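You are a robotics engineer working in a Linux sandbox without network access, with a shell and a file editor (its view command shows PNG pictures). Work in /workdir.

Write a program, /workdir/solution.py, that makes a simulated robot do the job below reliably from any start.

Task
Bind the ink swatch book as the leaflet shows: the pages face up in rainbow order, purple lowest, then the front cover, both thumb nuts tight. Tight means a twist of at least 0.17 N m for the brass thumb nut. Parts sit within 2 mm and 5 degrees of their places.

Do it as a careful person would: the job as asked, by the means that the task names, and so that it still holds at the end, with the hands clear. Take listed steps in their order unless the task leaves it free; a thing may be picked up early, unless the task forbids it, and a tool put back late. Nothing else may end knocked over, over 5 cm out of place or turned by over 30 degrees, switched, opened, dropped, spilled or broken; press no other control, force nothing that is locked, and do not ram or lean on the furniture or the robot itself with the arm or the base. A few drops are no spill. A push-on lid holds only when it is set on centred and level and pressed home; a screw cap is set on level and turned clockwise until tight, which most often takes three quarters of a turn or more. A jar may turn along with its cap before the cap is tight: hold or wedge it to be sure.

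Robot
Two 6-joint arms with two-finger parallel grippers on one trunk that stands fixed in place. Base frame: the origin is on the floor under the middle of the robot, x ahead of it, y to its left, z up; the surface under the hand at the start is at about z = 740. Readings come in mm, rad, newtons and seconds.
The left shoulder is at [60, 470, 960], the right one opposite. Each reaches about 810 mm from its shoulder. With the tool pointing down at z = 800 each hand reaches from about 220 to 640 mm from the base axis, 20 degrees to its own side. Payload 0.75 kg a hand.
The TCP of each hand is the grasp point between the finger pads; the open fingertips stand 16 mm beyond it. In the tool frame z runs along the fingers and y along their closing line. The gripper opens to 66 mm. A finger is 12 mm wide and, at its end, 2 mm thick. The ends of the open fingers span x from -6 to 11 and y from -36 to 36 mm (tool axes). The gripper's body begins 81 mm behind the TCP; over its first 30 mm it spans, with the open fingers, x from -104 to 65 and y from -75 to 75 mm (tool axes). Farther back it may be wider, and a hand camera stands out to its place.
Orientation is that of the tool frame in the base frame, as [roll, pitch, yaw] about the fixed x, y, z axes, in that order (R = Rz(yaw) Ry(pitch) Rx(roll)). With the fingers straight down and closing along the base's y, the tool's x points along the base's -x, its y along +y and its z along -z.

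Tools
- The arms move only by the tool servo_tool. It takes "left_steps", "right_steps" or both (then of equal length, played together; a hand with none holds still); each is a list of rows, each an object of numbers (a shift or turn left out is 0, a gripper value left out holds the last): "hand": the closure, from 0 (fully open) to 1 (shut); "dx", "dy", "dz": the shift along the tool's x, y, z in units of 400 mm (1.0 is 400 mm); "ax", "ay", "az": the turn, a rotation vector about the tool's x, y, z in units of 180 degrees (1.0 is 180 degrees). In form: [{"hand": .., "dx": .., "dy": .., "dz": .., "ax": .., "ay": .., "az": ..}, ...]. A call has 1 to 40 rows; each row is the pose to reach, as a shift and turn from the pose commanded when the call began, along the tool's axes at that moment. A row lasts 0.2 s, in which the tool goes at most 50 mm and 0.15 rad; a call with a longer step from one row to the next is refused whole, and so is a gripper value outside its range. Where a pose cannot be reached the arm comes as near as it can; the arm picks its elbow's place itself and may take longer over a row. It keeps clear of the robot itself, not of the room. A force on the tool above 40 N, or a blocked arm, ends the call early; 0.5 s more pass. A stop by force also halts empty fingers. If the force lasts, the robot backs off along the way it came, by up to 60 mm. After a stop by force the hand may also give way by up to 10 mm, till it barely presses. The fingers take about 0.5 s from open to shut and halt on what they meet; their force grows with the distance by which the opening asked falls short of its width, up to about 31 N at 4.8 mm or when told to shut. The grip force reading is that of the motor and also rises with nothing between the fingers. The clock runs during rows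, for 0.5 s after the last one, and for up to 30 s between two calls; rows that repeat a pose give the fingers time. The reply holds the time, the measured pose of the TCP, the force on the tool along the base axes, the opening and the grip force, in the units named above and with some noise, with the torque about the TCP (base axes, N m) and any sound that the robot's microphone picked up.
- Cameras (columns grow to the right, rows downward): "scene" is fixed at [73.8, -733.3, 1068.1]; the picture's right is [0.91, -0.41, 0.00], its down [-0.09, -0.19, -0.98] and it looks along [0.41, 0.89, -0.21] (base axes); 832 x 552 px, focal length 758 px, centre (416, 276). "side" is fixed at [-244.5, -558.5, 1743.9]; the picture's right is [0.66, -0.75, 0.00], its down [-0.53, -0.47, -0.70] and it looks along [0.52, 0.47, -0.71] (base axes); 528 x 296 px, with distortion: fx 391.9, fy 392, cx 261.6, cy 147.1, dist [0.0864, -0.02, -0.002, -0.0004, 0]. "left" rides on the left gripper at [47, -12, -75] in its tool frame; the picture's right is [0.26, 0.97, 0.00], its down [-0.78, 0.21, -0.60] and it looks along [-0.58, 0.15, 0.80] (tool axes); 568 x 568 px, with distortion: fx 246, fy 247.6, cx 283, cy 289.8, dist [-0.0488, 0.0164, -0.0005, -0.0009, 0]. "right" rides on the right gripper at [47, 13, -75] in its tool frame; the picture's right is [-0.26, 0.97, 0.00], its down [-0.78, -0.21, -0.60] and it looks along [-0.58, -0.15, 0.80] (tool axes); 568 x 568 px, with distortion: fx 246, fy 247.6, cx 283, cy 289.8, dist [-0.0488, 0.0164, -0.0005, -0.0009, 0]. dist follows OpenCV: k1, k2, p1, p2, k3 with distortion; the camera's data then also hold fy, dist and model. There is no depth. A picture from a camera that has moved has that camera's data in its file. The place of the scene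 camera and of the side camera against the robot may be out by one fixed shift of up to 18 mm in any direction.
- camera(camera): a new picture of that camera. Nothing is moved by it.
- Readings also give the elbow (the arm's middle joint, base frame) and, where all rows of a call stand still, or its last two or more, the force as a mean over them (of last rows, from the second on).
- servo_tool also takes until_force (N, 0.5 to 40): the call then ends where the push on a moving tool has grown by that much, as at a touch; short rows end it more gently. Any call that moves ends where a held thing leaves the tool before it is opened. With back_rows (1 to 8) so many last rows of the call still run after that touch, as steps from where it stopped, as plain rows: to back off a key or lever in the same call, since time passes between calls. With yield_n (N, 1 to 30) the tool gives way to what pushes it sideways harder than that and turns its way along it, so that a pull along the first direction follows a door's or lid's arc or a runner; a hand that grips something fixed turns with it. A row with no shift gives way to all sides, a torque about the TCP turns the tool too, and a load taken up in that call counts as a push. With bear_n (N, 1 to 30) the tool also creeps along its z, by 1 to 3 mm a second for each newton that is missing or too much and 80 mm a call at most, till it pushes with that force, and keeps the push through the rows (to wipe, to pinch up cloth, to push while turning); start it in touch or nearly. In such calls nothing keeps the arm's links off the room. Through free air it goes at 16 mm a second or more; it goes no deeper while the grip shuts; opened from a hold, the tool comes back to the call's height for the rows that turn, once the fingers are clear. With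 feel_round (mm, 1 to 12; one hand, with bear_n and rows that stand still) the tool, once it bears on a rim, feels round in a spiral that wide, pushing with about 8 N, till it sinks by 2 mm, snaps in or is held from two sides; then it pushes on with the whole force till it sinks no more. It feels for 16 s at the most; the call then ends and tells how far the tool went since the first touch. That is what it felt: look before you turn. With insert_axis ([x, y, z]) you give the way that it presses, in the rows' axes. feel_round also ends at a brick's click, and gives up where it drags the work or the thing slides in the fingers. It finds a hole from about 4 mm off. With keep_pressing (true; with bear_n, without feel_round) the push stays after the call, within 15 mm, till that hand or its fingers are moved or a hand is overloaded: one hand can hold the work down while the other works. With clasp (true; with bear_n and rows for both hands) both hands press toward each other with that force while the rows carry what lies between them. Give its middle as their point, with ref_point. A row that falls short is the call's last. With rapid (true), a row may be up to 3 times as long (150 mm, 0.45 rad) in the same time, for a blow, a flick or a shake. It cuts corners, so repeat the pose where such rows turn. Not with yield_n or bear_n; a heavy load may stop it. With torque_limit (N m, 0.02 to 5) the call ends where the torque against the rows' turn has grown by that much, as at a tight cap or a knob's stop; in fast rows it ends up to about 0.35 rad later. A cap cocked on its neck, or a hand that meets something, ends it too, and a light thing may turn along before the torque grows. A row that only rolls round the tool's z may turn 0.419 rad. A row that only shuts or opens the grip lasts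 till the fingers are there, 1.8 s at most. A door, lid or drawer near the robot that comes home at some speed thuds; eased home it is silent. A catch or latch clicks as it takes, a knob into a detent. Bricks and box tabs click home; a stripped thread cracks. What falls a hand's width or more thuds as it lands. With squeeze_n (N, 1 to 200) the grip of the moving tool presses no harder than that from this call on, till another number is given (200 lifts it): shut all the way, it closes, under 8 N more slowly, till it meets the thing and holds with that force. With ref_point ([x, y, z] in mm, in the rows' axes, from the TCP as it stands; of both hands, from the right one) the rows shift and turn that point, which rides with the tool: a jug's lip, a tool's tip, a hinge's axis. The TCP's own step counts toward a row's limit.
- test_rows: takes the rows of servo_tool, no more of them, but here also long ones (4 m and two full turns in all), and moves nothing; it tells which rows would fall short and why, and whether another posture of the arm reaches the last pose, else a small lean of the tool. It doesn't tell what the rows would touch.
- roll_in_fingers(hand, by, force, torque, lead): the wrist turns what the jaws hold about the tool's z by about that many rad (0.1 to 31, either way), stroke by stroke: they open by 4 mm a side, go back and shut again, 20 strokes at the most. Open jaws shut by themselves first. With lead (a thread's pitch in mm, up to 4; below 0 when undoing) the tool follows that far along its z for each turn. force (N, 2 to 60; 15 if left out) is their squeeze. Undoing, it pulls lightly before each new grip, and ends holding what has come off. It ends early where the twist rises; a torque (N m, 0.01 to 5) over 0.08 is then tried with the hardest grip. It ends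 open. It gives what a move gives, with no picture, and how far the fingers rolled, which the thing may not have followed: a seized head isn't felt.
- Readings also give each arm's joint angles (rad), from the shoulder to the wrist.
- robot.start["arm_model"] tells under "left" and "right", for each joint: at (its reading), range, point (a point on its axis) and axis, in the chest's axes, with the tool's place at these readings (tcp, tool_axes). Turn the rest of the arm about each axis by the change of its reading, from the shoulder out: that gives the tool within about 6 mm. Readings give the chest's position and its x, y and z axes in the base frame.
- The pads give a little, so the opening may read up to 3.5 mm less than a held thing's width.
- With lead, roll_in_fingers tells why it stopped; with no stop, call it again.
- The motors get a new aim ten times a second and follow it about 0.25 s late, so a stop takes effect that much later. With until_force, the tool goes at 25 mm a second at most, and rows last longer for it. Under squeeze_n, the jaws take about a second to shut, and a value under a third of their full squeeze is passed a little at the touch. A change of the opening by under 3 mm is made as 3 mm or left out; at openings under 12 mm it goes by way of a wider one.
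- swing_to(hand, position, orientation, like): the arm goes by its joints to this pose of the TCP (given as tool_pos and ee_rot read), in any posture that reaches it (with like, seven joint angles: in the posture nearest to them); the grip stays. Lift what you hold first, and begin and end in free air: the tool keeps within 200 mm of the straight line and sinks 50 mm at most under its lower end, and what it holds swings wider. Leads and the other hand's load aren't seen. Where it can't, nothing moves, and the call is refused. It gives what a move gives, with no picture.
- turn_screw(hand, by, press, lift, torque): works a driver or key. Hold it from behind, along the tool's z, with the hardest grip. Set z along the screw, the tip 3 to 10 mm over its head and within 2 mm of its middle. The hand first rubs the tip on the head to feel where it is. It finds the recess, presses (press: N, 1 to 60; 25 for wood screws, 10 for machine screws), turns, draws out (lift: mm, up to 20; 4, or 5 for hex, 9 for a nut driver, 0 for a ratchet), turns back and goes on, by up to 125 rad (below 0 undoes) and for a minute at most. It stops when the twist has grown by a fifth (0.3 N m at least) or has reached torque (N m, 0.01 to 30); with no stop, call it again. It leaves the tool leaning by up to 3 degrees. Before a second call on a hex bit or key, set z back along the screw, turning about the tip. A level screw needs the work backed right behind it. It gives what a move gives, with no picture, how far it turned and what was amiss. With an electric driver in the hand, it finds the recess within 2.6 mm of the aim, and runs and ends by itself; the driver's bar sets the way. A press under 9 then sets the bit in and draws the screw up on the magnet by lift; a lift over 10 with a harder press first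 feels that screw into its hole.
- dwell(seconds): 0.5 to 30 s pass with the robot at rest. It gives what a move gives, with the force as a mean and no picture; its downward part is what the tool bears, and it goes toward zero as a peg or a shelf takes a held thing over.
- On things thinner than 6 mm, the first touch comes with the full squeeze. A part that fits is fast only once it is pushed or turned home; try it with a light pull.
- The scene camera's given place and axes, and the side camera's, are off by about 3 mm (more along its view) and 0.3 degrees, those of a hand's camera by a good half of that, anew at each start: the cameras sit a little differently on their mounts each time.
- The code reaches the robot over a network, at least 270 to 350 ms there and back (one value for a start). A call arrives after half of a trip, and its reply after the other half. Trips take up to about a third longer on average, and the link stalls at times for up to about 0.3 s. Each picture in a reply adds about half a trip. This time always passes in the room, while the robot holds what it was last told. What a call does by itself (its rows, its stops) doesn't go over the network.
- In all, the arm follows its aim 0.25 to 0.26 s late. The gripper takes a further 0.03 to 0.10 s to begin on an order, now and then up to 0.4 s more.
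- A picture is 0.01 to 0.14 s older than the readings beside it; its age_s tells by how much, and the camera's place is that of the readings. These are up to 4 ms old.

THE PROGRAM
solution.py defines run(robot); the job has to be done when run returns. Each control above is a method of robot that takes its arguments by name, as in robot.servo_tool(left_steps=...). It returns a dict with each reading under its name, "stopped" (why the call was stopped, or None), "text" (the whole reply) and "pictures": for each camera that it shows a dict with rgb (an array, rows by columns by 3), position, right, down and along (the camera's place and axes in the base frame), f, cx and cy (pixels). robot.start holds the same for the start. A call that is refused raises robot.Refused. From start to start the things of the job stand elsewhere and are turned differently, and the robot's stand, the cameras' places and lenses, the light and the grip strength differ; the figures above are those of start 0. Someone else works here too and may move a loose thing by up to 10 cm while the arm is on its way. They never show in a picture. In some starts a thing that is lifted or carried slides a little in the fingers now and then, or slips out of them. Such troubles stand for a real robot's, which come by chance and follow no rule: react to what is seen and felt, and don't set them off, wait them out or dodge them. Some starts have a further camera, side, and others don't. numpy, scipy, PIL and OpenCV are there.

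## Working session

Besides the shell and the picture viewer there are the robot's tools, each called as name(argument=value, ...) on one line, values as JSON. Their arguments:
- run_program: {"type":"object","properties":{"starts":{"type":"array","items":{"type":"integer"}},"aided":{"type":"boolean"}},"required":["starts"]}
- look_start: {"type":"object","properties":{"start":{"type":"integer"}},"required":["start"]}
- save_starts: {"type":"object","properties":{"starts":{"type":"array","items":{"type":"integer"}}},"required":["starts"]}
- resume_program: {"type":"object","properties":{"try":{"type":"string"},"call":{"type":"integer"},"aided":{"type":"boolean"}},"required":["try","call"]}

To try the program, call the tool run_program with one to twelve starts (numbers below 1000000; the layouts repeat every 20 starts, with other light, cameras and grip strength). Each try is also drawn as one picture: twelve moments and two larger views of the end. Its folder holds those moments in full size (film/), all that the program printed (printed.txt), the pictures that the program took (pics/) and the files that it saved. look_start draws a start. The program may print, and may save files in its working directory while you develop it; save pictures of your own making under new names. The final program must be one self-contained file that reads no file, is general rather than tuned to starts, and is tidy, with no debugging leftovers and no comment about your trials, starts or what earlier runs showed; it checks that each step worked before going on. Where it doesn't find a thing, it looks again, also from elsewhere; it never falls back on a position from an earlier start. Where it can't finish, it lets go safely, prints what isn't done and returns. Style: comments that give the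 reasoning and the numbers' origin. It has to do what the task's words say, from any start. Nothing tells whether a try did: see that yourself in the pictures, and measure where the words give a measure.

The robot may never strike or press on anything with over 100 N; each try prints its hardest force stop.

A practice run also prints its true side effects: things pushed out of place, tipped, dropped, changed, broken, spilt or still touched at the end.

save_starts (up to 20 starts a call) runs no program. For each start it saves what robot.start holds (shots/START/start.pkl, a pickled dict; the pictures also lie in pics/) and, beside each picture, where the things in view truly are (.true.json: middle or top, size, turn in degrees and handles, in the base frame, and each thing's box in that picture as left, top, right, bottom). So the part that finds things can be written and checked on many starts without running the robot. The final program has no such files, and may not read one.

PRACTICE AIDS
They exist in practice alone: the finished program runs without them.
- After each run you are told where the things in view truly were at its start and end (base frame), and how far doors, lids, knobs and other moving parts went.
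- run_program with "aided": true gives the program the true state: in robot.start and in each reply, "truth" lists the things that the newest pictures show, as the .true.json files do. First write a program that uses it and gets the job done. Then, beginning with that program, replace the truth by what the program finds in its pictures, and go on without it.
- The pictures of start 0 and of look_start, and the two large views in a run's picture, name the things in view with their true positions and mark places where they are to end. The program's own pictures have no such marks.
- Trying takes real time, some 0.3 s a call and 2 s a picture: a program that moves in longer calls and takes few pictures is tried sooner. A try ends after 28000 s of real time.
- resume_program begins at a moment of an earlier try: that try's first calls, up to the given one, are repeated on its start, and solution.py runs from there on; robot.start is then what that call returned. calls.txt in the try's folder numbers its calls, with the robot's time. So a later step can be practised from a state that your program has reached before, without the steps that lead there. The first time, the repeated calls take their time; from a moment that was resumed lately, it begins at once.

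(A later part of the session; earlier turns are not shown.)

```bash
cd /workdir; cat dev/a_vision.py
```

```text
"""Bind the ink swatch book: thread six pages and the cover on the posts, then screw on both nuts.

The hand cameras do all the measuring. Edge models of the parts are fitted to their pictures, and
the same fits calibrate the arms, whose readings are some degrees and millimetres off.
Units are mm, rad, N and N m; a pose is a 4 x 4 matrix.
"""
from itertools import product, takewhile

import cv2
import numpy as np
from scipy.spatial.transform import Rotation

# ------------------------------------------------------------------------------------- the parts
# Sizes are measured from close pictures of the parts. Each frame lies in the middle of the part's
# top face, z up; for pages and book, x points to the bound edge and y runs along it.
ORDER = ('purple', 'blue', 'green', 'yellow', 'orange', 'red', 'cover')  # bottom to top
TAB = dict(zip(ORDER, (-52.5, -31.5, -10.5, 10.5, 31.5, 52.5, None)))    # y of the 18 x 8 index tab
TINT = dict(zip(ORDER, ((.48, .31, .61), (.25, .38, .65), (.42, .53, .27), (.94, .78, .24),
                        (.89, .50, .19), (.73, .25, .23), (.61, .48, .34))))  # RGB over label white
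HALF_X, HALF_Y, THICK = 24., 63., 3.
HOLES = np.array([(14., 40., 0.), (14., -40., 0.)])
HOLE_R, POST_R, POST_H = 3.6, 2.9, 34.
SHANK_H, TAPER_H = 21., 31.7  # on a post: where its brass end begins, and where that starts to taper
LABEL = (-20.2, 4., -50., 50.)
NUT_R, NUT_H, KNURL_H, BOSS_R, BORE_R = 12.45, 14., 10., 7., 3.2  # a twelve-sided knurl on a round boss
NUT_WAIST = np.array([0., 0., -KNURL_H / 2])
PAGE_TOP, BOOK_TOP = 13., 15.  # over the board: a page on its rest, the back cover in its cradle
BOARD_Z = 750.                 # a 10 mm board on the 740 mm table; a first guess only
UP = np.array([0., 0., 1.])
DEG = np.pi / 180


# -------------------------------------------------------------------------------------- geometry
def pose(p=(0, 0, 0), R=np.eye(3)):
    T = np.eye(4)
    T[:3, :3], T[:3, 3] = R, p
    return T


def rot(v):
    return cv2.Rodrigues(np.array(v, float))[0]


def rotvec(T):
    return Rotation.from_matrix(T[:3, :3]).as_rotvec()


def axes(x, y, z):
    """The rotation nearest to three rounded axes."""
    return Rotation.from_matrix(np.array([x, y, z]).T).as_matrix()


def inv(T):
    return pose(-T[:3, :3].T @ T[:3, 3], T[:3, :3].T)


def apply(T, P):
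    return np.asarray(P, float) @ T[:3, :3].T + T[:3, 3]


def apply_all(T, P):
    """The points P under each of many poses."""
    return P @ np.swapaxes(T[..., :3, :3], -1, -2) + T[..., None, :3, 3]


def twist(v):
    return pose(v[:3], rot(v[3:]))


def turn_about(point, v):
    R = rot(v)
    return pose(point - R @ point, R)


def gap(A, B):
    """The shift and turn, in base axes, from pose B to pose A."""
    return np.r_[(A - B)[:3, 3], rotvec(A[:3, :3] @ B[:3, :3].T)]


def norm(v):
    return np.linalg.norm(v, axis=-1)


def dot(a, b):
    return (a * b).sum(-1)


def unit(v):
    return np.asarray(v, float) / (norm(v)[..., None] + 1e-12)


def raised(T, dz):
    return pose(UP * dz) @ T


def flat(p, yaw=0.):
    return pose(p, rot(UP * yaw))


def yaw_of(T):
    return np.arctan2(T[1, 0], T[0, 0])


def tilt_of(T):
    return np.arccos(np.clip(T[2, 2], -1, 1))


# -------------------------------------------------------------------------------------- pictures
class Picture:
    def __init__(self, shot):
        # A slight blur takes out the grain without moving edges.
        self.img = cv2.GaussianBlur(np.asarray(shot['rgb'], np.float32), (0, 0), 0.6)
        self.f = np.array([shot['f'], shot.get('fy', shot['f'])])
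        self.c = np.array([shot['cx'], shot['cy']])
        self.dist = np.array(shot.get('dist', np.zeros(5)), float)
        self.given = pose(shot['position'], axes(shot['right'], shot['down'], shot['along']))
        self.free = np.ones(self.img.shape[:2], np.float32)  # 0 where the fingers block the view

    def project(self, P):
        """Pixels of points in the camera's frame; far outside for those it cannot see."""
        ahead = P[..., 2] > 5
        z = np.where(ahead, P[..., 2], 1.)
        x, y = P[..., 0] / z, P[..., 1] / z
        r2 = x * x + y * y
        k1, k2, p1, p2, k3 = self.dist
        g = 1 + r2 * (k1 + r2 * (k2 + r2 * k3))
        uv = np.stack([x * g + 2 * p1 * x * y + p2 * (r2 + 2 * x * x),
                       y * g + 2 * p2 * x * y + p1 * (r2 + 2 * y * y)], -1)
        return np.where((ahead & (r2 < 4))[..., None], uv * self.f + self.c, -1000.)

    def rays(self, uv):
        K = np.array([[self.f[0], 0, self.c[0]], [0, self.f[1], self.c[1]], [0, 0, 1]])
        xy = cv2.undistortPoints(np.array(uv, float).reshape(-1, 1, 2), K, self.dist)[:, 0]
        return np.c_[xy, np.ones(len(xy))]

    def on_plane(self, camera, uv, z):
        """Where the rays through these pixels meet a level plane."""
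        d = self.rays(uv) @ camera[:3, :3].T
        return camera[:3, 3] + d * ((z - camera[2, 3]) / np.minimum(d[:, 2:], -1e-3))

    def sample(self, uv, img=None):
        grid = np.asarray(uv, np.float32).reshape(len(uv), -1, 2)
        out = cv2.remap(self.img if img is None else img, grid, None, cv2.INTER_LINEAR)
        return out[:, 0] if uv.ndim == 2 else out

    def shows(self, uv):
        return self.sample(uv, self.free) > 0.99

    def colours(self, T, P):
        uv = self.project(apply(T, P))
        return self.sample(uv)[self.shows(uv)]

    def mask_nut(self, T):
        """Leaves out what a nut at about this pose hides."""
        outline = np.vstack([ring(-UP * h, NUT_R + 1.5, ANY)[:, :3] for h in (-1, NUT_H)])
        uv = self.project(apply(T, outline))
        if uv.min() > -999:
            cv2.fillConvexPoly(self.free, cv2.convexHull(np.int32(uv)), 0)

    def mask_fingers(self, mount, opening):
        """Casts every other ray through the two tapered fingers, grown by a millimetre."""
        h, w = self.free.shape
        d = self.rays(np.mgrid[:w:2, :h:2].T) @ mount[:3, :3].T
        hit = np.zeros(len(d), bool)
        for back in np.arange(0., 78., 2.):
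            reach = (TIP[2] + 1 - back - mount[2, 3]) / np.maximum(d[:, 2:], 1e-3)
            x, y = (mount[:2, 3] + d[:, :2] * reach).T
            side = np.abs(y) - opening / 2
            hit |= ((np.abs(x - TIP[0]) < TIP_HALF + 0.7 + 0.22 * back)
                    & (side > -0.7) & (side < 3.6 + 0.45 * back))
        hit = (hit | (d[:, 2] < 0.42)).reshape(-1, (w + 1) // 2).astype(np.uint8)
        self.free = 1. - np.float32(cv2.dilate(cv2.resize(hit, (w, h)), np.ones((3, 3))))


# ----------------------------------------------------------------------------------- edge models
# A model has one row per edge point: place, tangent, direction into the part, kind of contrast.
# RIM is a top edge that only shows where the side face under it is turned away from the camera.
ANY, RIM, WHITE, DARK, BLACK, BRASS = range(6)
TIP, TIP_HALF = np.array([3.35, 0., 16.]), 4.75  # middle and half width of the fingers' ends


def line(a, b, kind, inward=None, step=2.5):
    a, b = np.array(a, float), np.array(b, float)
    length, along = norm(b - a), unit(b - a)
    at = np.linspace(1.5, length - 1.5, max(2, int(length / step)))  # corners are blurred
    rest = np.r_[along, np.cross(UP, along) if inward is None else inward, kind]
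    return np.c_[a + at[:, None] * along, np.tile(rest, (len(at), 1))]


def ring(middle, radius, kind, n=16):
    a = np.arange(n) * 2 * np.pi / n
    out = np.c_[np.cos(a), np.sin(a), np.zeros(n)]
    return np.c_[middle + radius * out, np.cross(UP, out), -out, np.full(n, kind)]


def box(x0, x1, y0, y1, kind, step=2.5):
    c = [(x0, y0, 0), (x1, y0, 0), (x1, y1, 0), (x0, y1, 0)]
    return np.vstack([line(c[i - 1], c[i], kind, step=step) for i in range(4)])


def facing(E, eye):
    """Which of these edges have their outside toward the eye."""
    return dot(eye - E[:, :3], E[:, 6:9]) < 0


def finger_edges():
    """The open fingers' outline: ends 66 mm apart, flanks that widen by 0.2 mm per mm."""
    return np.vstack([edge for s in (-1, 1) for edge in (
        line((-1.4, 33 * s, 16), (8.1, 33 * s, 16), BLACK, (0, 0, -1), 1.2),
        line((-1.4, 33 * s, 16), (-9., 33 * s, -20), BLACK, (1, 0, 0)),
        line((8.1, 35.9 * s, 16), (13.4, 44.5 * s, -8), BLACK, (-1, 0, 0)))])


def page_edges(name='cover'):
    rim = box(-HALF_X, HALF_X, -HALF_Y, HALF_Y, RIM)
    if TAB[name] is not None:
        rim = rim[(rim[:, 0] > 0.1 - HALF_X) | (np.abs(rim[:, 1] - TAB[name]) > 11)]
    return np.vstack([rim, box(*LABEL, WHITE)] + [ring(hole, HOLE_R, DARK) for hole in HOLES])


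def post_edges(eye, foot, hole):
    """The flanks and far rim of a post, above the height foot. Its tapered tip adds no outline."""
    side = np.cross(UP, unit((eye - hole) * (1, 1, 0)))
    rim = ring(hole + UP * TAPER_H, POST_R, BRASS, 24)
    parts = ((foot, SHANK_H, ANY), (max(foot, SHANK_H), TAPER_H + 1.5, BRASS))
    return np.vstack([rim[~facing(rim, eye)]] + [
        line(hole + s * POST_R * side + UP * a, hole + s * POST_R * side + UP * b, kind, -s * side, 1.2)
        for s in (-1, 1) for a, b, kind in parts if b > a + 3])


def book_edges(eye):
    """The posts, and the four pale cradle corners that lie flush round the bare back cover.

    The cover's own rim is left out: it hardly shows against the shaded board.
    """
    corner = np.array([(12.4, 63.5), (24.5, 63.5), (24.5, 51.3), (30.3, 51.3), (30.3, 69.2), (12.4, 69.2)])
    edges = [post_edges(eye, 0., hole) for hole in HOLES]
    for sx, sy in product((1, -1), repeat=2):
        c = np.c_[corner * (sx, sy), np.zeros(6)][::sx * sy]
        edges += [line(c[i - 1], c[i], WHITE, step=2.) for i in range(6)]
    return np.vstack(edges)


def nut_edges(eye):
    """The edges of knurl, boss and bore, and their outline, as far as the nut does not hide them."""
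    c, side = ring(UP * 0, NUT_R, ANY, 12)[:, :3], unit(np.cross(UP, eye))
    E = np.vstack([line(c[i - 1] - UP * h, c[i] - UP * h, ANY, step=2.) for i in range(12) for h in (0, KNURL_H)]
                  + [line(p, p - UP * KNURL_H, ANY, step=1.5) for p in c[np.argsort(c @ side)[[0, -1]]]]
                  + [line(p - UP * KNURL_H, p - UP * NUT_H, ANY) for p in (BOSS_R * side, -BOSS_R * side)]
                  + [ring(-UP * h, BORE_R, ANY, 12) for h in (0, NUT_H)] + [ring(-UP * NUT_H, BOSS_R, ANY, 20)])
    sight = unit(eye - E[:, :3])
    across = np.cross(sight, E[:, 3:6])
    E[:, 6:9] = unit(across)
    P = E[:, None, :3] + sight[:, None] * np.arange(1, 25)[:, None]
    radius = np.where(P[..., 2] > -KNURL_H, NUT_R, BOSS_R) - 0.6  # just inside the knurl's flats
    hidden = ((np.abs(P[..., 2] + NUT_H / 2) < NUT_H / 2) & (norm(P[..., :2]) < radius)).any(1)
    return E[~hidden & (norm(across) > 0.65)]  # an edge seen end-on is a mere blur


def blueness(rgb):
    """Under 0.4 for brass, lit or shaded; about 0.6 for the wood and the covers."""
    return rgb[..., 2] / (rgb[..., :2].mean(-1) + 1)


def contrast(outside, inside, kind):
    """The step across an edge, scaled to about grey levels."""
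    step = inside - outside
    return np.select([kind == WHITE, kind == DARK, kind == BLACK, kind == BRASS],
                     [1.7 * (inside.min(-1) - outside.min(-1)), -step.sum(-1) / 1.7,
                      outside.max(-1) - inside.max(-1), step[..., 1] - step[..., 2]],
                     norm(step))


def find_edges(pic, T, E, reach):
    """Looks up to reach pixels across each model edge for the contrast that belongs there."""
    uv = pic.project(apply(T, E[:, :3]))
    along = unit(pic.project(apply(T, E[:, :3] + 0.2 * E[:, 3:6])) - uv)
    across = along[:, ::-1] * (-1, 1)
    inward = pic.project(apply(T, E[:, :3] + 0.2 * E[:, 6:9])) - uv
    across *= np.where(dot(inward, across) < 0, -1, 1)[:, None]
    at = np.arange(-reach - 1.5, reach + 1.6, 0.5)
    grid = uv[:, None] + at[:, None] * across[:, None]
    profile = sum(pic.sample(grid + k * along[:, None]) for k in (-1, 0, 1)) / 3
    G = contrast(profile[:, :-2], profile[:, 2:], E[:, 9:])
    light = profile.max(2)  # the fingers stay under 105 of 255 in any light
    G *= (E[:, 9:] != BLACK) | (np.c_[light[:, 5:], light[:, -3:]] < 105)
    peaks = G[:, 1:-1] * (G[:, 1:-1] >= G[:, :-2]) * (G[:, 1:-1] > G[:, 2:])
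    k = np.argmax(peaks * np.exp(-0.5 * (at[2:-2] / reach) ** 2), 1)
    rows = np.arange(len(E))
    a, b, c = (G[rows, k + i] for i in range(3))
    offset = at[k + 2] + 0.25 * np.clip((a - c) / np.minimum(a - 2 * b + c, -1e-6), -1, 1)
    eye = inv(T)[:3, 3]
    seen = pic.shows(grid[:, [0, len(at) // 2, -1]]).all(1)
    seen &= (E[:, 9] != RIM) | (dot(eye - E[:, :3], E[:, 6:9]) > -0.08 * eye[2])
    weight = np.minimum(b / 20, 1) * (seen & (peaks[rows, k] > 5))  # 5 grey levels is just grain
    return uv + offset[:, None] * across, across, weight, seen


class Fit:
    """The pose T (model to camera) that lays a model's edges on the picture's.

    The search narrows in each round, and far hits count less and less. sigma says how far the
    pose may stray from the guess, along and about the model's axes.
    """
    FREE = (1e3, 1e3, 1e3, .15, .15, 1.)

    def __init__(self, pic, guess, E, reaches=(7, 5, 3, 2, 2), sigma=FREE):
        T, prior = guess, np.diag(np.array(sigma) ** -2.)

        def miss(T):
            return dot(hit - pic.project(apply(T, E[:, :3])), across)

        for reach in reaches:
            hit, across, weight, seen = find_edges(pic, T, E, reach)
            for _ in range(3):
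                r = miss(T)
                J = np.stack([(r - miss(T @ twist(e))) / e.sum()
                              for e in np.diag([.01] * 3 + [1e-4] * 3)], 1)
                w = 4 * weight / (1 + (4 * r / reach) ** 2) ** 2  # a clear edge is good to 0.5 px
                w *= np.abs(J).max(1) < 1e5
                back = inv(T) @ guess
                H = J.T @ (J * w[:, None]) + prior
                T = T @ twist(np.linalg.solve(H, J.T @ (w * r) + prior @ np.r_[back[:3, 3], rotvec(back)]))
        self.T, self.cov = T, np.linalg.inv(H)
        self.matched = (weight > 0) & (np.abs(miss(T)) < 0.8)
        self.seen = seen.sum()
        self.share = self.matched.sum() / max(self.seen, 1)

    def doubt(self):
        """The uncertainty of the fitted place, as a share of its distance."""
        return np.sqrt(np.trace(self.cov[:3, :3])) / norm(self.T[:3, 3])


def sweep(pic, T, E, shifts, width):
    """How well a model fits at each of many shifts, by the contrast width mm to either side."""
    uv = [pic.project(apply(T, shifts[:, None] + E[:, :3] + s * width * E[:, 6:9])) for s in (-1, 1)]
    score = np.clip(contrast(pic.sample(uv[0]), pic.sample(uv[1]), E[:, 9]) / 25, -1, 1)
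    return (score * pic.shows(uv[0]) * pic.shows(uv[1])).mean(1)


def lattice(*ranges):
    return np.array(list(product(*ranges)), float)


# ----------------------------------------------------------------------------- finding the parts
MARGIN = np.r_[lattice((-14, -4, 6), (-56.5, 56.5), [0]), lattice([14], range(-28, 29, 14), [0])]


def blobs(mask, smallest):
    contours, tree = cv2.findContours(np.uint8(mask), cv2.RETR_CCOMP, cv2.CHAIN_APPROX_SIMPLE)
    return [cv2.convexHull(c)[:, 0].astype(np.float32) for i, c in enumerate(contours)
            if tree[0, i, 3] < 0 and cv2.contourArea(c) > smallest]


def corners(hull):
    """Drops a hull's least corners until four are left; None unless they keep most of its area."""
    P = hull
    while len(P) > 4:
        a, b = np.roll(P, 1, 0) - P, np.roll(P, -1, 0) - P
        P = np.delete(P, np.argmin(np.abs(a[:, 0] * b[:, 1] - a[:, 1] * b[:, 0])), 0)
    return P if len(P) == 4 and cv2.contourArea(P) > 0.85 * cv2.contourArea(hull) else None


def label_guesses(pic, camera, level):
    """Page poses from white 24 x 100 patches in a plain margin, best first, for any brightness."""
    white, guesses = pic.img.min(2), []
    for threshold in range(60, 250, 15):
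        for quad in map(corners, blobs(white > threshold, 100)):
            if quad is None:
                continue
            P = pic.on_plane(camera, quad, level)
            sides = np.roll(P, -1, 0) - P
            short, long = sorted([(sides[0] - sides[2]) / 2, (sides[1] - sides[3]) / 2], key=norm)
            aspect = norm(long) / max(norm(short), 1)
            if not (70 < norm(long) < 150 and 2.8 < aspect < 6.2):
                continue
            middle = camera[:3, 3] + (P.mean(0) - camera[:3, 3]) * 100 / norm(long)
            for s in (1, -1):  # the wide margin tells which way round the page lies
                T = inv(camera) @ flat(middle, np.arctan2(-s * long[0], s * long[1])) @ pose((8.1, 0, 0))
                margin = pic.sample(pic.project(apply(T, MARGIN)))
                spread = np.median(np.abs(margin[6:] - np.median(margin[:6], 0)).max(1))
                if spread < 35 and np.median(margin.min(1)) < threshold:
                    guesses.append((spread + 10 * abs(aspect - 4.13), T))
    return [T for _, T in sorted(guesses, key=lambda g: g[0])]


def label_white(pic, T):
    c = pic.colours(T, lattice((-17, -8, 1), range(-46, 47, 4), [0]))
    return np.median(c[c.min(1) >= np.percentile(c.min(1), 70)], 0)  # skips the printed leaves


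def page_name(pic, fit):
    """Names a well fitted page by its margin's hue; the nearest two hues are 0.18 apart."""
    margin = pic.colours(fit.T, MARGIN)
    if fit.share < 0.7 or fit.seen < 100 or len(margin) < 3:
        return None
    error = norm(unit(np.median(margin, 0) / label_white(pic, fit.T)) - unit(list(TINT.values())))
    return ORDER[np.argmin(error)] if error.min() < 0.13 else None


def find_pages(pic, camera, board):
    found, tried = {}, []
    for T in label_guesses(pic, camera, board + PAGE_TOP):
        sight = unit(apply(T, (-8, 0, 0)))
        if (any(norm(sight - unit(apply(f.T, (-8, 0, 0)))) < 0.03 for f in found.values())
                or sum(norm(sight - s) < 0.02 and T[:3, 0] @ x > 0 for s, x in tried) > 1):
            continue
        tried.append((sight, T[:3, 0]))
        fit = Fit(pic, T, page_edges())
        name = page_name(pic, fit)
        if name is None or abs((camera @ fit.T)[2, 3] - board - 20) > 50:
            continue
        # The leaflet's drawings fit the model too, but they lie on white paper.
        around = pic.colours(fit.T, box(-36, 36, -75, 75, ANY, 6)[:, :3]) / label_white(pic, fit.T)
        if np.mean(around.min(1) > 0.85) < 0.2 and (name not in found or fit.share > found[name].share):
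            found[name] = fit
    return found


def track_page(pic, guess, name):
    """Fits a page that should be within about 8 mm of a guess; None if it is not."""
    E = page_edges(name)
    for wide in (False, True):
        if wide:
            shifts = lattice(range(-6, 7, 2), range(-12, 13, 2), range(-6, 7, 3))
            guess = guess @ pose(shifts[np.argmax(sweep(pic, guess, E[::2], shifts, 1.3))])
        fit = Fit(pic, guess, E, (12, 8, 5, 3, 2, 2))
        if page_name(pic, fit) == name:
            return fit
    return None


def track_book(pic, guess):
    E = book_edges(inv(guess)[:3, 3])
    shifts = lattice(np.arange(-6, 7, 1.5), np.arange(-6, 7, 1.5), range(-6, 7, 3))
    guess = guess @ pose(shifts[np.argmax(sweep(pic, guess, E, shifts, 1.3))])
    fit = Fit(pic, guess, E, (4, 3, 2, 2), (1e3, 1e3, 5., .01, .01, 1.))
    return fit if fit.share > 0.65 and fit.seen > 130 else None


def track_posts(pic, page, height):
    """The book under a fitted page: the posts stand within the 0.6 mm play of its holes.

    The posts' lowest 4 mm stand against the dark holes and are left out.
    """
    guess = page.T @ pose(-UP * height)
    E = np.vstack([post_edges(inv(guess)[:3, 3], height + 4, hole) for hole in HOLES])
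    fit = Fit(pic, guess, E, (3, 2, 2), (.6, .6, .05, .001, .001, .005))
    fit.cov += page.cov
    return fit


def find_book(pic, camera, board, middle):
    """Sweeps an upright post over the board, then fits the book to pairs of them 80 mm apart."""
    spots = lattice(range(-150, 151, 2), range(-150, 151, 2), [0])
    origin = inv(camera) @ pose((*middle, board + BOOK_TOP))
    eye = inv(origin)[:3, 3]
    side = 6 * np.cross(UP, unit((eye - spots) * (1, 1, 0)))[:, None]
    axis = spots[:, None] + np.outer(np.linspace(2, POST_H - 2, 7), UP)
    blue = np.where(pic.free > 0, blueness(pic.img), 0)
    left, post, right = (pic.sample(pic.project(apply(origin, axis + s * side)), blue) for s in (-1, 0, 1))
    score = (np.clip(np.minimum(left, right) - post, 0, 0.3) * (post > 0)).mean(1)
    posts = []
    while len(posts) < 6 and score.max() > 0.08:
        posts.append(spots[score.argmax()])
        score[norm(spots - posts[-1]) < 12] = 0
    fits = []
    for a, b in product(posts, repeat=2):
        if abs(norm(a - b) - 80) < 12:
            guess = flat((a + b) / 2, np.arctan2(b[0] - a[0], a[1] - b[1])) @ pose((-HOLES[0, 0], 0, 0))
            fits.append(track_book(pic, origin @ guess))
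    return max(filter(None, fits), key=lambda f: f.share, default=None)


NUT_PARTS = np.array([np.vstack([ring(-UP * h, r, ANY)[:, :3] for h in span])
                      for r, span in ((NUT_R, (0, KNURL_H)), (BOSS_R, (KNURL_H, NUT_H)))])
NUT_CORE = NUT_WAIST + 0.8 * (NUT_PARTS.reshape(-1, 3) - NUT_WAIST)  # points well inside its outline


def track_nut(pic, guess, span, tilt=.02):
    """Fits a nut within span mm across the picture and about tilt rad of a guess."""
    side = np.arange(-span, span + .1, 0.75)
    shifts = lattice(side, side, [0]) @ guess[:3, :3]
    uv = pic.project(apply(guess, shifts[:, None] + NUT_CORE))
    brass = ((blueness(pic.sample(uv)) < 0.5) | ~pic.shows(uv)).mean(1)
    guess = guess @ pose(shifts[np.argmax(brass + sweep(pic, guess, nut_edges(inv(guess)[:3, 3]), shifts, 0.8))])
    fit = max((Fit(pic, T, nut_edges(inv(T)[:3, 3]), (3, 2.5, 2, 2), (4., 4., 4., tilt, tilt, .2))
               for T in (guess, guess @ flat(UP * 0, 15 * DEG))), key=lambda f: f.share)
    fit.T = fit.T @ flat(UP * 0, -yaw_of(inv(guess) @ fit.T))  # only the fit cares where the corners are
    body = pic.colours(fit.T, NUT_CORE)
    return fit if fit.share > 0.7 and fit.seen > 18 and len(body) > 15 and np.median(blueness(body)) < 0.5 else None


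# A nut that has fallen may lie any way: upright, upside down, askew or on its rim.
LIES = [rot(UP * turn * DEG) @ rot((0, tilt * DEG, 0))
        for tilt, step in ((0, 360), (180, 360), (30, 60), (90, 30), (60, 45), (120, 45), (150, 60))
        for turn in range(0, 360, step)]


def fallen(nut):
    """A slighter tilt is hard to tell from none, and the fingers take such a nut as it is."""
    return tilt_of(nut) > 22 * DEG


def overlap(pic, T):
    """How far a nut's silhouette and the brass round it cover each other: 0.9 at best, 0.7 for a tab."""
    shape = np.zeros(pic.free.shape, np.uint8)
    for part in NUT_PARTS:
        cv2.fillConvexPoly(shape, cv2.convexHull(np.int32(pic.project(apply(T, part)).round())), 1)
    near = cv2.dilate(shape, np.ones((9, 9))) * pic.free > 0
    blue, inside = blueness(pic.img[near]), shape[near] > 0
    if min(inside.sum(), (~inside).sum()) < 20:
        return 0.
    brass = blue < (np.median(blue[inside]) + np.median(blue[~inside])) / 2
    return (brass & inside).sum() / (brass | inside).sum()


def nut_at(pic, camera, waist, expected=LIES[0], span=4.5):
    """Fits a nut near a place in whichever way it lies.

    Seen along the axis, the ways look much alike, so the expected one gets a head start.
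    A highlight spoils the overlap; an upright nut is told from a tab by its edges alone.
    """
    best, record = None, 0.
    for k, R in enumerate([expected] + LIES):
        tilt = .02 if abs(R[2, 2]) > 0.99 else .1
        fit = track_nut(pic, inv(camera) @ pose(waist, R) @ pose(-NUT_WAIST), span, tilt)
        fit = fit and track_nut(pic, fit.T, 0., tilt)  # once more: other edges show in the fitted lie
        score = fit.share * overlap(pic, fit.T) + 0.05 * (k == 0) if fit else 0.
        if score > record and (score > 0.68 or R[2, 2] > 0.99 and fit.seen > 30):
            best, record = fit, score
        if k == 0 and record > 0.87:
            break
    return best


def find_nuts(pic, camera, book):
    """Brass reflects hardly any blue: fits a nut to each such patch on or just before the board.

    From any side a nut is about 26 mm across. If it looks much larger than it would on the board,
    it lies on top of something.
    """
    blue, found, tried = blueness(pic.img), [], []
    for threshold in np.arange(0.2, 0.55, 0.08):
        for hull in blobs(blue < threshold, 80):
            rays = unit(pic.rays(hull)) @ camera[:3, :3].T
            across = norm(rays[:, None] - rays)
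            sight = unit(rays[list(np.unravel_index(across.argmax(), across.shape))].sum(0))
            by_size = 26 / across.max()
            by_level = (camera[2, 3] - (book[2] - BOOK_TOP + NUT_H - KNURL_H / 2)) / max(-sight[2], 0.1)
            waist = camera[:3, 3] + sight * (by_level if by_size > by_level - 15 else by_size)
            x, y, z = waist - book  # the leaflet, with its drawings of nuts, stands behind the board
            if (by_size < 1.3 * by_level and -250 < x < 140 and abs(y) < 300 and z < 45
                    and all(norm(waist - w) > 4 for w in tried)
                    and all(norm(np.cross(sight, (camera @ f.T - camera)[:3, 3])) > 16 for f in found)):
                tried.append(waist)
                found += filter(None, [nut_at(pic, camera, waist)])
    return found


def track_held(pic, mount, held, name):
    """Fits a part in the fingers, where it may have slid, or tipped about their closing line."""
    fits = []
    for tip in (0, 8, -8, 16, -16, 24, -24, 34, -34):
        guess = inv(mount) @ turn_about(TIP - 4 * UP, (0, tip * DEG, 0)) @ held
        fits.append(track_nut(pic, guess, 4.5) if name == 'nut' else track_page(pic, guess, name))
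        if fits[-1] and fits[-1].share > 0.8:
            break
    return max(filter(None, fits), key=lambda f: f.share, default=None)
```

```bash
cd /workdir; cat dev/b_arm.py
```

```text
# -------------------------------------------------------------------------------------- the arms
JOINTS = [0, 1, 3, 4, 5, 6]         # the third of the seven angles read is a dummy
WRIST = np.array([0., 0., -199.7])  # where the three wrist axes meet in the arm model
STRETCH, REACH = 606., 596.         # shoulder to wrist: with a straight elbow, and as far as is steady
LOWEST = 10 * DEG                   # the upper arm's least slope: its joint stops at 8.7 degrees
OPENING = 66.
# The command a joint swallows when it reverses: twice its friction over its stiffness.
PLAY = np.array([.007, .034, .017, .012, .014, .014])
MOST_LAG = np.array([.02, .04, .07, .04, .05, .04])  # what friction and sag together can come to
BACK_OFF = 15.  # the run-up of an approach
TOUCH = 8.      # friction alone shows as up to 3 N of upward force after an approach


class Trouble(Exception):
    """A step has failed."""


def jacobian(lines, point):
    """How a point moves and turns with turns about lines, each given as direction and place."""
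    return np.c_[np.cross(lines[:, 0], point - lines[:, 1]), lines[:, 0]].T


def lowest_tip(T, opening):
    ends = lattice((-TIP_HALF, TIP_HALF), (-opening / 2 - 2, opening / 2 + 2), [0]) + TIP
    return apply(T, ends)[:, 2].min()


class Arm:
    """Moves one arm by its joints. All poses are true ones unless they are called read."""

    def __init__(self, robot, side):
        self.robot, self.side = robot, side
        model = robot.start['arm_model'][side]
        chest = pose(robot.start['chest position'], axes(*robot.start['chest axes']))
        self.q0, self.range = np.array(model['at'])[JOINTS], np.array(model['range'])[JOINTS]
        self.T0 = chest @ pose(model['tcp'], axes(*model['tool_axes']))
        self.points = apply(chest, np.array(model['point'])[JOINTS])
        self.axes = unit(np.array(model['axis'])[JOINTS] @ chest[:3, :3].T)
        # The model is rounded; the last joint has to be a pure roll about the tool's z.
        self.sense = np.sign(self.axes[5] @ self.T0[:3, 2])
        self.axes[5], self.points[5] = self.sense * self.T0[:3, 2], self.T0[:3, 3]
        # Found by the map: six joint offsets, shift and tilt at the shoulder, turn of the camera.
        self.error = np.zeros(15)
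        self.lag = np.zeros(6)  # command less reading, at the end of an approach
        self.take(robot.start)
        self.aim = self.q.copy()
        # The camera sits a few mm off its given place, so it is placed by its view of the fingers.
        self.first = Picture(robot.start['pictures'][side])
        given = inv(self.read) @ self.first.given
        self.fitted_mount = inv(Fit(self.first, inv(given), finger_edges(), (14, 8, 4, 2, 2),
                                    (2.5, 2.5, 3., .003, .003, .003)).T)
        self.first.mask_fingers(self.fitted_mount, self.width)

    # Kinematics
    def chain(self, q):
        """The model's tool pose and the lines of its joints."""
        T, lines = np.eye(4), []
        for axis, point, angle in zip(self.axes, self.points, q - self.q0):
            lines.append((T[:3, :3] @ axis, apply(T, point)))
            T = T @ turn_about(point, axis * angle)
        return T @ self.T0, np.array(lines)

    def solve(self, T, q):
        """The model's joint angles for a pose, by damped Newton steps from q."""
        scale = np.array([1, 1, 1, 200, 200, 200.])
        for _ in range(80):
            now, lines = self.chain(q)
            miss, J = scale * gap(T, now), scale[:, None] * jacobian(lines, now[:3, 3])
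            if norm(miss) < 1e-3:
                break
            step = np.linalg.solve(J.T @ J + np.eye(6), J.T @ miss)
            q = q + step * min(1, 0.25 / np.abs(step).max())
            q[2] = max(q[2], 0.3)  # the elbow must not pass through straight, at 0.2
        return (q + np.pi) % (2 * np.pi) - np.pi

    def base(self):
        return pose(self.error[6:9]) @ turn_about(self.points[1], self.error[9:12])

    def shoulder(self):
        return self.points[1] + self.error[6:9]

    def mount(self):
        return pose(R=rot(self.error[12:])) @ self.fitted_mount

    def tool(self):
        return self.base() @ self.chain(self.q + self.error[:6])[0]

    def camera(self):
        return self.tool() @ self.mount()

    def joints(self, T):
        """The angles that the joints read when the tool is at T."""
        q = self.solve(inv(self.base()) @ T, self.q + self.error[:6]) - self.error[:6]
        return np.clip(q, *self.range.T)

    def heading(self, point):
        x, y, _ = self.shoulder() - point
        return np.arctan2(y, x)

    def spare(self, T):
        """How much farther from the shoulder the wrist could be than it is at these tool poses."""
        out = T[..., :3, 3] + T[..., :3, :3] @ WRIST - self.shoulder()
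        bend = LOWEST - self.error[1] - np.arcsin(unit(out)[..., 2])
        return np.minimum(REACH, STRETCH * np.cos(np.maximum(bend, 0))) - norm(out)

    def effort(self, T):
        """Rates tool poses: best with the elbow bent and the camera on the shoulder's side.

        Two things rule a pose out: a nearly straight wrist, which would spin its two roll joints,
        and a roll near its end at 3.05 rad. Upper arm and forearm are equally long.
        """
        out = T[..., :3, 3] + T[..., :3, :3] @ WRIST - self.shoulder()
        ahead, spare = unit(out * (1, 1, 0)), self.spare(T)
        slope = np.arcsin(unit(out)[..., 2:]) - np.arccos(np.minimum(norm(out) / STRETCH, 1))[..., None]
        hinge = np.cross(np.cos(slope) * ahead + np.sin(slope) * UP, T[..., :3, 2])
        sound = (dot(hinge, np.cross(UP, ahead)) > 0.25) & (dot(unit(hinge), T[..., :3, 1]) > -0.9)
        turned = 1 + dot(ahead, unit(T[..., :3, 0] * (1, 1, 0)))
        return np.where(sound & (spare > 1), 0.2 * turned + np.maximum(1 - spare / 18, 0) ** 2, np.inf)

    def leaned(self, T, pivot, axis=None, spare=0.):
        """T, turned about a pivot just far enough toward the shoulder to come within reach."""
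        if axis is None:
            axis = unit(np.cross(apply(T, WRIST) - pivot, self.shoulder() - pivot))
        for _ in range(8):
            rate = unit(apply(T, WRIST) - self.shoulder()) @ np.cross(axis, apply(T, WRIST) - pivot)
            T = turn_about(pivot, axis * np.clip(min(self.spare(T) - spare, 0) / rate, -.15, .15)) @ T
        return T

    # Moving
    def take(self, reply):
        """Keeps a reply's readings; the pose is read more finely than the joint angles."""
        def reading(name):
            return np.array(reply[f'{self.side}_{name}'], float)
        self.read = pose(reading('tool_pos'), Rotation.from_euler('xyz', reading('ee_rot')).as_matrix())
        self.q = self.solve(self.read, reading('joint angles')[JOINTS])
        self.width, self.force, self.moment = map(reading, ('gripper_width', 'ft_force', 'moment'))

    def rows_to(self, a, b):
        """Joint angles from a to b in steps that a row may take: 50 mm, 0.15 rad, 0.419 of roll."""
        if np.array_equal(a[:5], b[:5]):
            rows = abs(b - a)[5] / 0.4
        else:
            way = [self.chain(q)[0] for q in np.linspace(a, b, 7)]
            steps = np.array([gap(A, B) for A, B in zip(way, way[1:])])
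            rows = 6 * max(norm(steps[:, :3]).max() / 42, norm(steps[:, 3:]).max() / 0.13)
        return list(np.linspace(a, b, int(rows) + 2)[1:])

    def play(self, path, opening=None, **options):
        """Commands a path of joint angles; returns why it was stopped, or None."""
        path = [q for a, b in zip([self.aim, *path], path) for q in self.rows_to(a, b)]
        hand = {} if opening is None else {'hand': 1 - opening / OPENING}
        while path:
            origin = inv(self.chain(self.aim)[0])
            steps = list(takewhile(lambda S: norm(rotvec(S)) < 2.7,  # less than half a turn in a call
                                   (origin @ self.chain(q)[0] for q in path[:40])))
            rows = [dict(zip(('dx', 'dy', 'dz', 'ax', 'ay', 'az'),
                             np.r_[S[:3, 3] / 400, rotvec(S) / np.pi].round(8).tolist()), **hand)
                    for S in steps]
            reply = self.robot.servo_tool(**{self.side + '_steps': rows}, **options)
            self.take(reply)
            if reply['stopped']:
                self.aim = self.q.copy()  # after a stop the command is the measured pose
                return reply['stopped']
            self.aim, path = path[len(steps) - 1], path[len(steps):]
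        return None

    def move(self, path):
        """A path through free air: any stop means a touch, or a part lost from the fingers."""
        stopped = self.play(path)
        if stopped:
            raise Trouble(f'the {self.side} arm stopped: {stopped}')

    def ascent(self, level):
        """A path straight up to a level, if that is higher. It first takes up the joints' play."""
        high = raised(self.tool(), level - self.tool()[2, 3])
        if level < self.tool()[2, 3] + 3:
            return []
        step = self.joints(self.leaned(high, high[:3, 3])) - self.q
        start = self.q + self.lag + PLAY * np.sign(step) * (np.abs(step) > 0.004)
        return [start + step * f for f in (0, .1, .3, .6, 1, 1)]

    def approach(self, T, tolerance=np.inf, points=(TIP,), onward=np.zeros(6)):
        """Comes down on T until these points of the tool miss their places by under tolerance.

        Friction holds each joint off its command, but by the same angle whenever it arrives from
        the same side. So the run is repeated with that lag added. Each joint arrives the way it
        is to go on: as given by onward, or else straight down. It then follows without delay.
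        """
        q = self.joints(T)
        tool, lines = self.chain(q)
        back = np.linalg.solve(jacobian(lines, tool[:3, 3]), np.r_[BACK_OFF * UP, 0, 0, 0])
        free = (np.abs(back) < 0.004) & (np.abs(onward) > 0.004)
        kick = 1.4 * PLAY * np.where(free, -np.sign(onward), np.sign(back + 0.002))
        for run in range(10):
            self.move(self.ascent(T[2, 3] + BACK_OFF) + [q + self.lag + back * b + kick * k for b, k in (
                (1, 1), (1, 1), (1, .5), (1, .1), (.6, 0), (.3, 0), (0, 0), (0, 0))])
            if self.force[2] > TOUCH:
                raise Trouble(f'the {self.side} hand has met something')
            miss = norm((apply(self.tool(), points) - apply(T, points)) * (1, 1, 0.4)).max()
            if miss > 25:  # far more than friction and sag: the arm cannot get there
                break
            # Landings scatter by about a millimetre, so a small miss is mostly chance.
            self.lag = np.clip(self.lag + (q - self.q) * np.clip(miss / 3, 0.3, 1), -MOST_LAG, MOST_LAG)
            if miss < tolerance * (1 + run / 5):
                return
        raise Trouble(f'the {self.side} arm stays {miss:.1f} mm off its aim')

    def lower(self, depth):
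        """Goes on straight down after an approach, and once more if friction holds it short."""
        level = self.tool()[2, 3] - depth
        for _ in range(2):
            step = self.joints(raised(self.tool(), -depth)) - self.q
            self.move([self.aim + step * f for f in (*np.linspace(0, 1, int(abs(depth) / 3) + 2)[1:], 1)])
            depth = self.tool()[2, 3] - level
            if depth < 1.5:
                break

    def glide(self, shift):
        """Goes on in a straight line, in 4 mm steps that each make up for what friction has held back."""
        T = self.tool()
        for part in np.linspace(0, shift, int(norm(shift) / 4) + 1)[1:]:
            self.move([self.aim + np.clip(self.joints(pose(part) @ T) - self.q, -0.02, 0.02)])
            if norm(self.force) > 2 * TOUCH:
                raise Trouble(f'the {self.side} hand has met something')

    def shut(self, squeeze):
        self.play([self.aim] * 2, 0., squeeze_n=squeeze)

    def open(self, opening=OPENING):
        self.play([self.aim], opening)

    def rest(self, seconds):
        self.take(self.robot.dwell(seconds=seconds))

    def picture(self):
        self.rest(0.5)  # pictures are older than readings: come to rest
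        pic = Picture(self.robot.camera(camera=self.side)['pictures'][self.side])
        pic.mask_fingers(self.mount(), self.width)
        return pic


# --------------------------------------------------------------------------------------- the map
class Map:
    """Where the parts lie, solved together with the errors of both arms.

    A part at rest is a level mark: x, y, z and yaw. Seen from several postures, the marks tell
    each arm's joint offsets, and with them the tool's place to a few tenths of a millimetre.
    """
    SPREAD = np.r_[[.05] * 6, [3.] * 3, [.005] * 3, [.003] * 3]  # of Arm.error, from the data sheet
    NOISE = np.diag(np.r_[[.3] * 3, [.003] * 3] ** 2)            # beyond a fit's own, at 120 mm

    def __init__(self, arms):
        self.arms = arms
        self.marks, self.sightings = [], []
        self.index, self.latest = {}, {}  # by name: the mark in force, and the pose last seen
        self.board, self.heights = BOARD_Z, {}  # by mark, where known: its height over the board
        self.prior = []
        for arm in arms:  # however the joints are off, the TCP is within about 8 mm of its reading
            J = jacobian(arm.chain(arm.q)[1], arm.read[:3, 3])[:3]
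            self.prior.append(np.diag(self.SPREAD ** -2) + np.pad(J.T @ J / 8 ** 2, (0, 9)))

    def mark(self, i):
        return flat(self.marks[i][:3], self.marks[i][3])

    def place(self, name):
        return self.latest[name] if tilt_of(self.latest[name]) > 4 * DEG else self.mark(self.index[name])

    def forget(self, name):
        self.index.pop(name, None)

    def add(self, arm, fits):
        """Enters the fits of one picture. A part off its mark by 3 % of its distance has been moved."""
        entries = {}
        self.sightings.append((arm, arm.q, entries))
        fresh = [name for name in fits if name not in self.index]
        for again in (False, True):
            for name in fresh:
                T = arm.camera() @ fits[name].T
                self.index[name] = len(self.marks)
                self.marks.append(np.r_[T[:3, 3], yaw_of(T)])
            entries.update({name: (self.index[name], fit) for name, fit in fits.items()})
            if fits and (fresh or not again):
                self.settle()
            self.latest.update({name: arm.camera() @ fit.T for name, fit in fits.items()})
            misses = {name: gap(self.latest[name], self.mark(self.index[name])) for name in fits}
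            fresh = [name for name, miss in misses.items()
                     if norm(miss * (1, 1, 1, 0, 0, 50)) > 0.03 * norm(fits[name].T[:3, 3])]

    def fix_height(self, name, height):
        if self.index[name] not in self.heights:
            self.heights[self.index[name]] = height
            self.settle()

    def settle(self):
        for _ in range(8):
            if self.improve() < 0.1:
                break

    def improve(self):
        """One robust Gauss-Newton step for all unknowns; returns how far it moved the marks."""
        size = 30 + 4 * len(self.marks) + 1  # the last one is the board's level
        H, g = np.eye(size) * 1e-9, np.zeros(size)
        H[-1, -1], g[-1] = 10. ** -2, (BOARD_Z - self.board) / 10 ** 2
        for i, height in self.heights.items():
            miss, J = self.marks[i][2] - self.board - height, np.zeros(size)
            J[[30 + 4 * i + 2, -1]] = 1, -1
            weight = 1 / (0.3 ** 2 + miss ** 2 / 12)
            H += weight * np.outer(J, J)
            g -= weight * J * miss
        for k, arm in enumerate(self.arms):
            own = slice(15 * k, 15 * k + 15)
            H[own, own] += self.prior[k]
            g[own] -= self.prior[k] @ arm.error
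        for arm, q, entries in self.sightings:
            tool, lines = arm.chain(q + arm.error[:6])
            lines = np.r_[lines, [(axis, arm.points[1]) for axis in np.eye(3)],
                          [(axis, tool[:3, 3]) for axis in tool[:3, :3].T]]
            camera = arm.base() @ tool @ arm.mount()
            for i, fit in entries.values():
                seen = camera @ fit.T
                miss, turn = gap(seen, self.mark(i)), np.kron(np.eye(2), seen[:3, :3])
                W = np.linalg.inv(turn @ fit.cov @ turn.T + self.NOISE * (norm(fit.T[:3, 3]) / 120) ** 4)
                W /= 1 + miss @ W @ miss / 12  # wrong fits and moved parts count for little
                J = jacobian(lines, seen[:3, 3])
                J = np.c_[J[:, :6], np.eye(6)[:, :3], J[:, 6:], -np.eye(6)[:, [0, 1, 2, 5]]]
                at = np.r_[15 * self.arms.index(arm) + np.arange(15), 30 + 4 * i + np.arange(4)]
                H[np.ix_(at, at)] += J.T @ W @ J
                g[at] -= J.T @ W @ miss
        step = np.linalg.solve(H, g)
        for arm, change in zip(self.arms, step[:30].reshape(2, 15)):
            arm.error += change
        self.marks = list(self.marks + step[30:-1].reshape(-1, 4))
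        self.board += step[-1]
        return np.abs(step[30:]).max()
```

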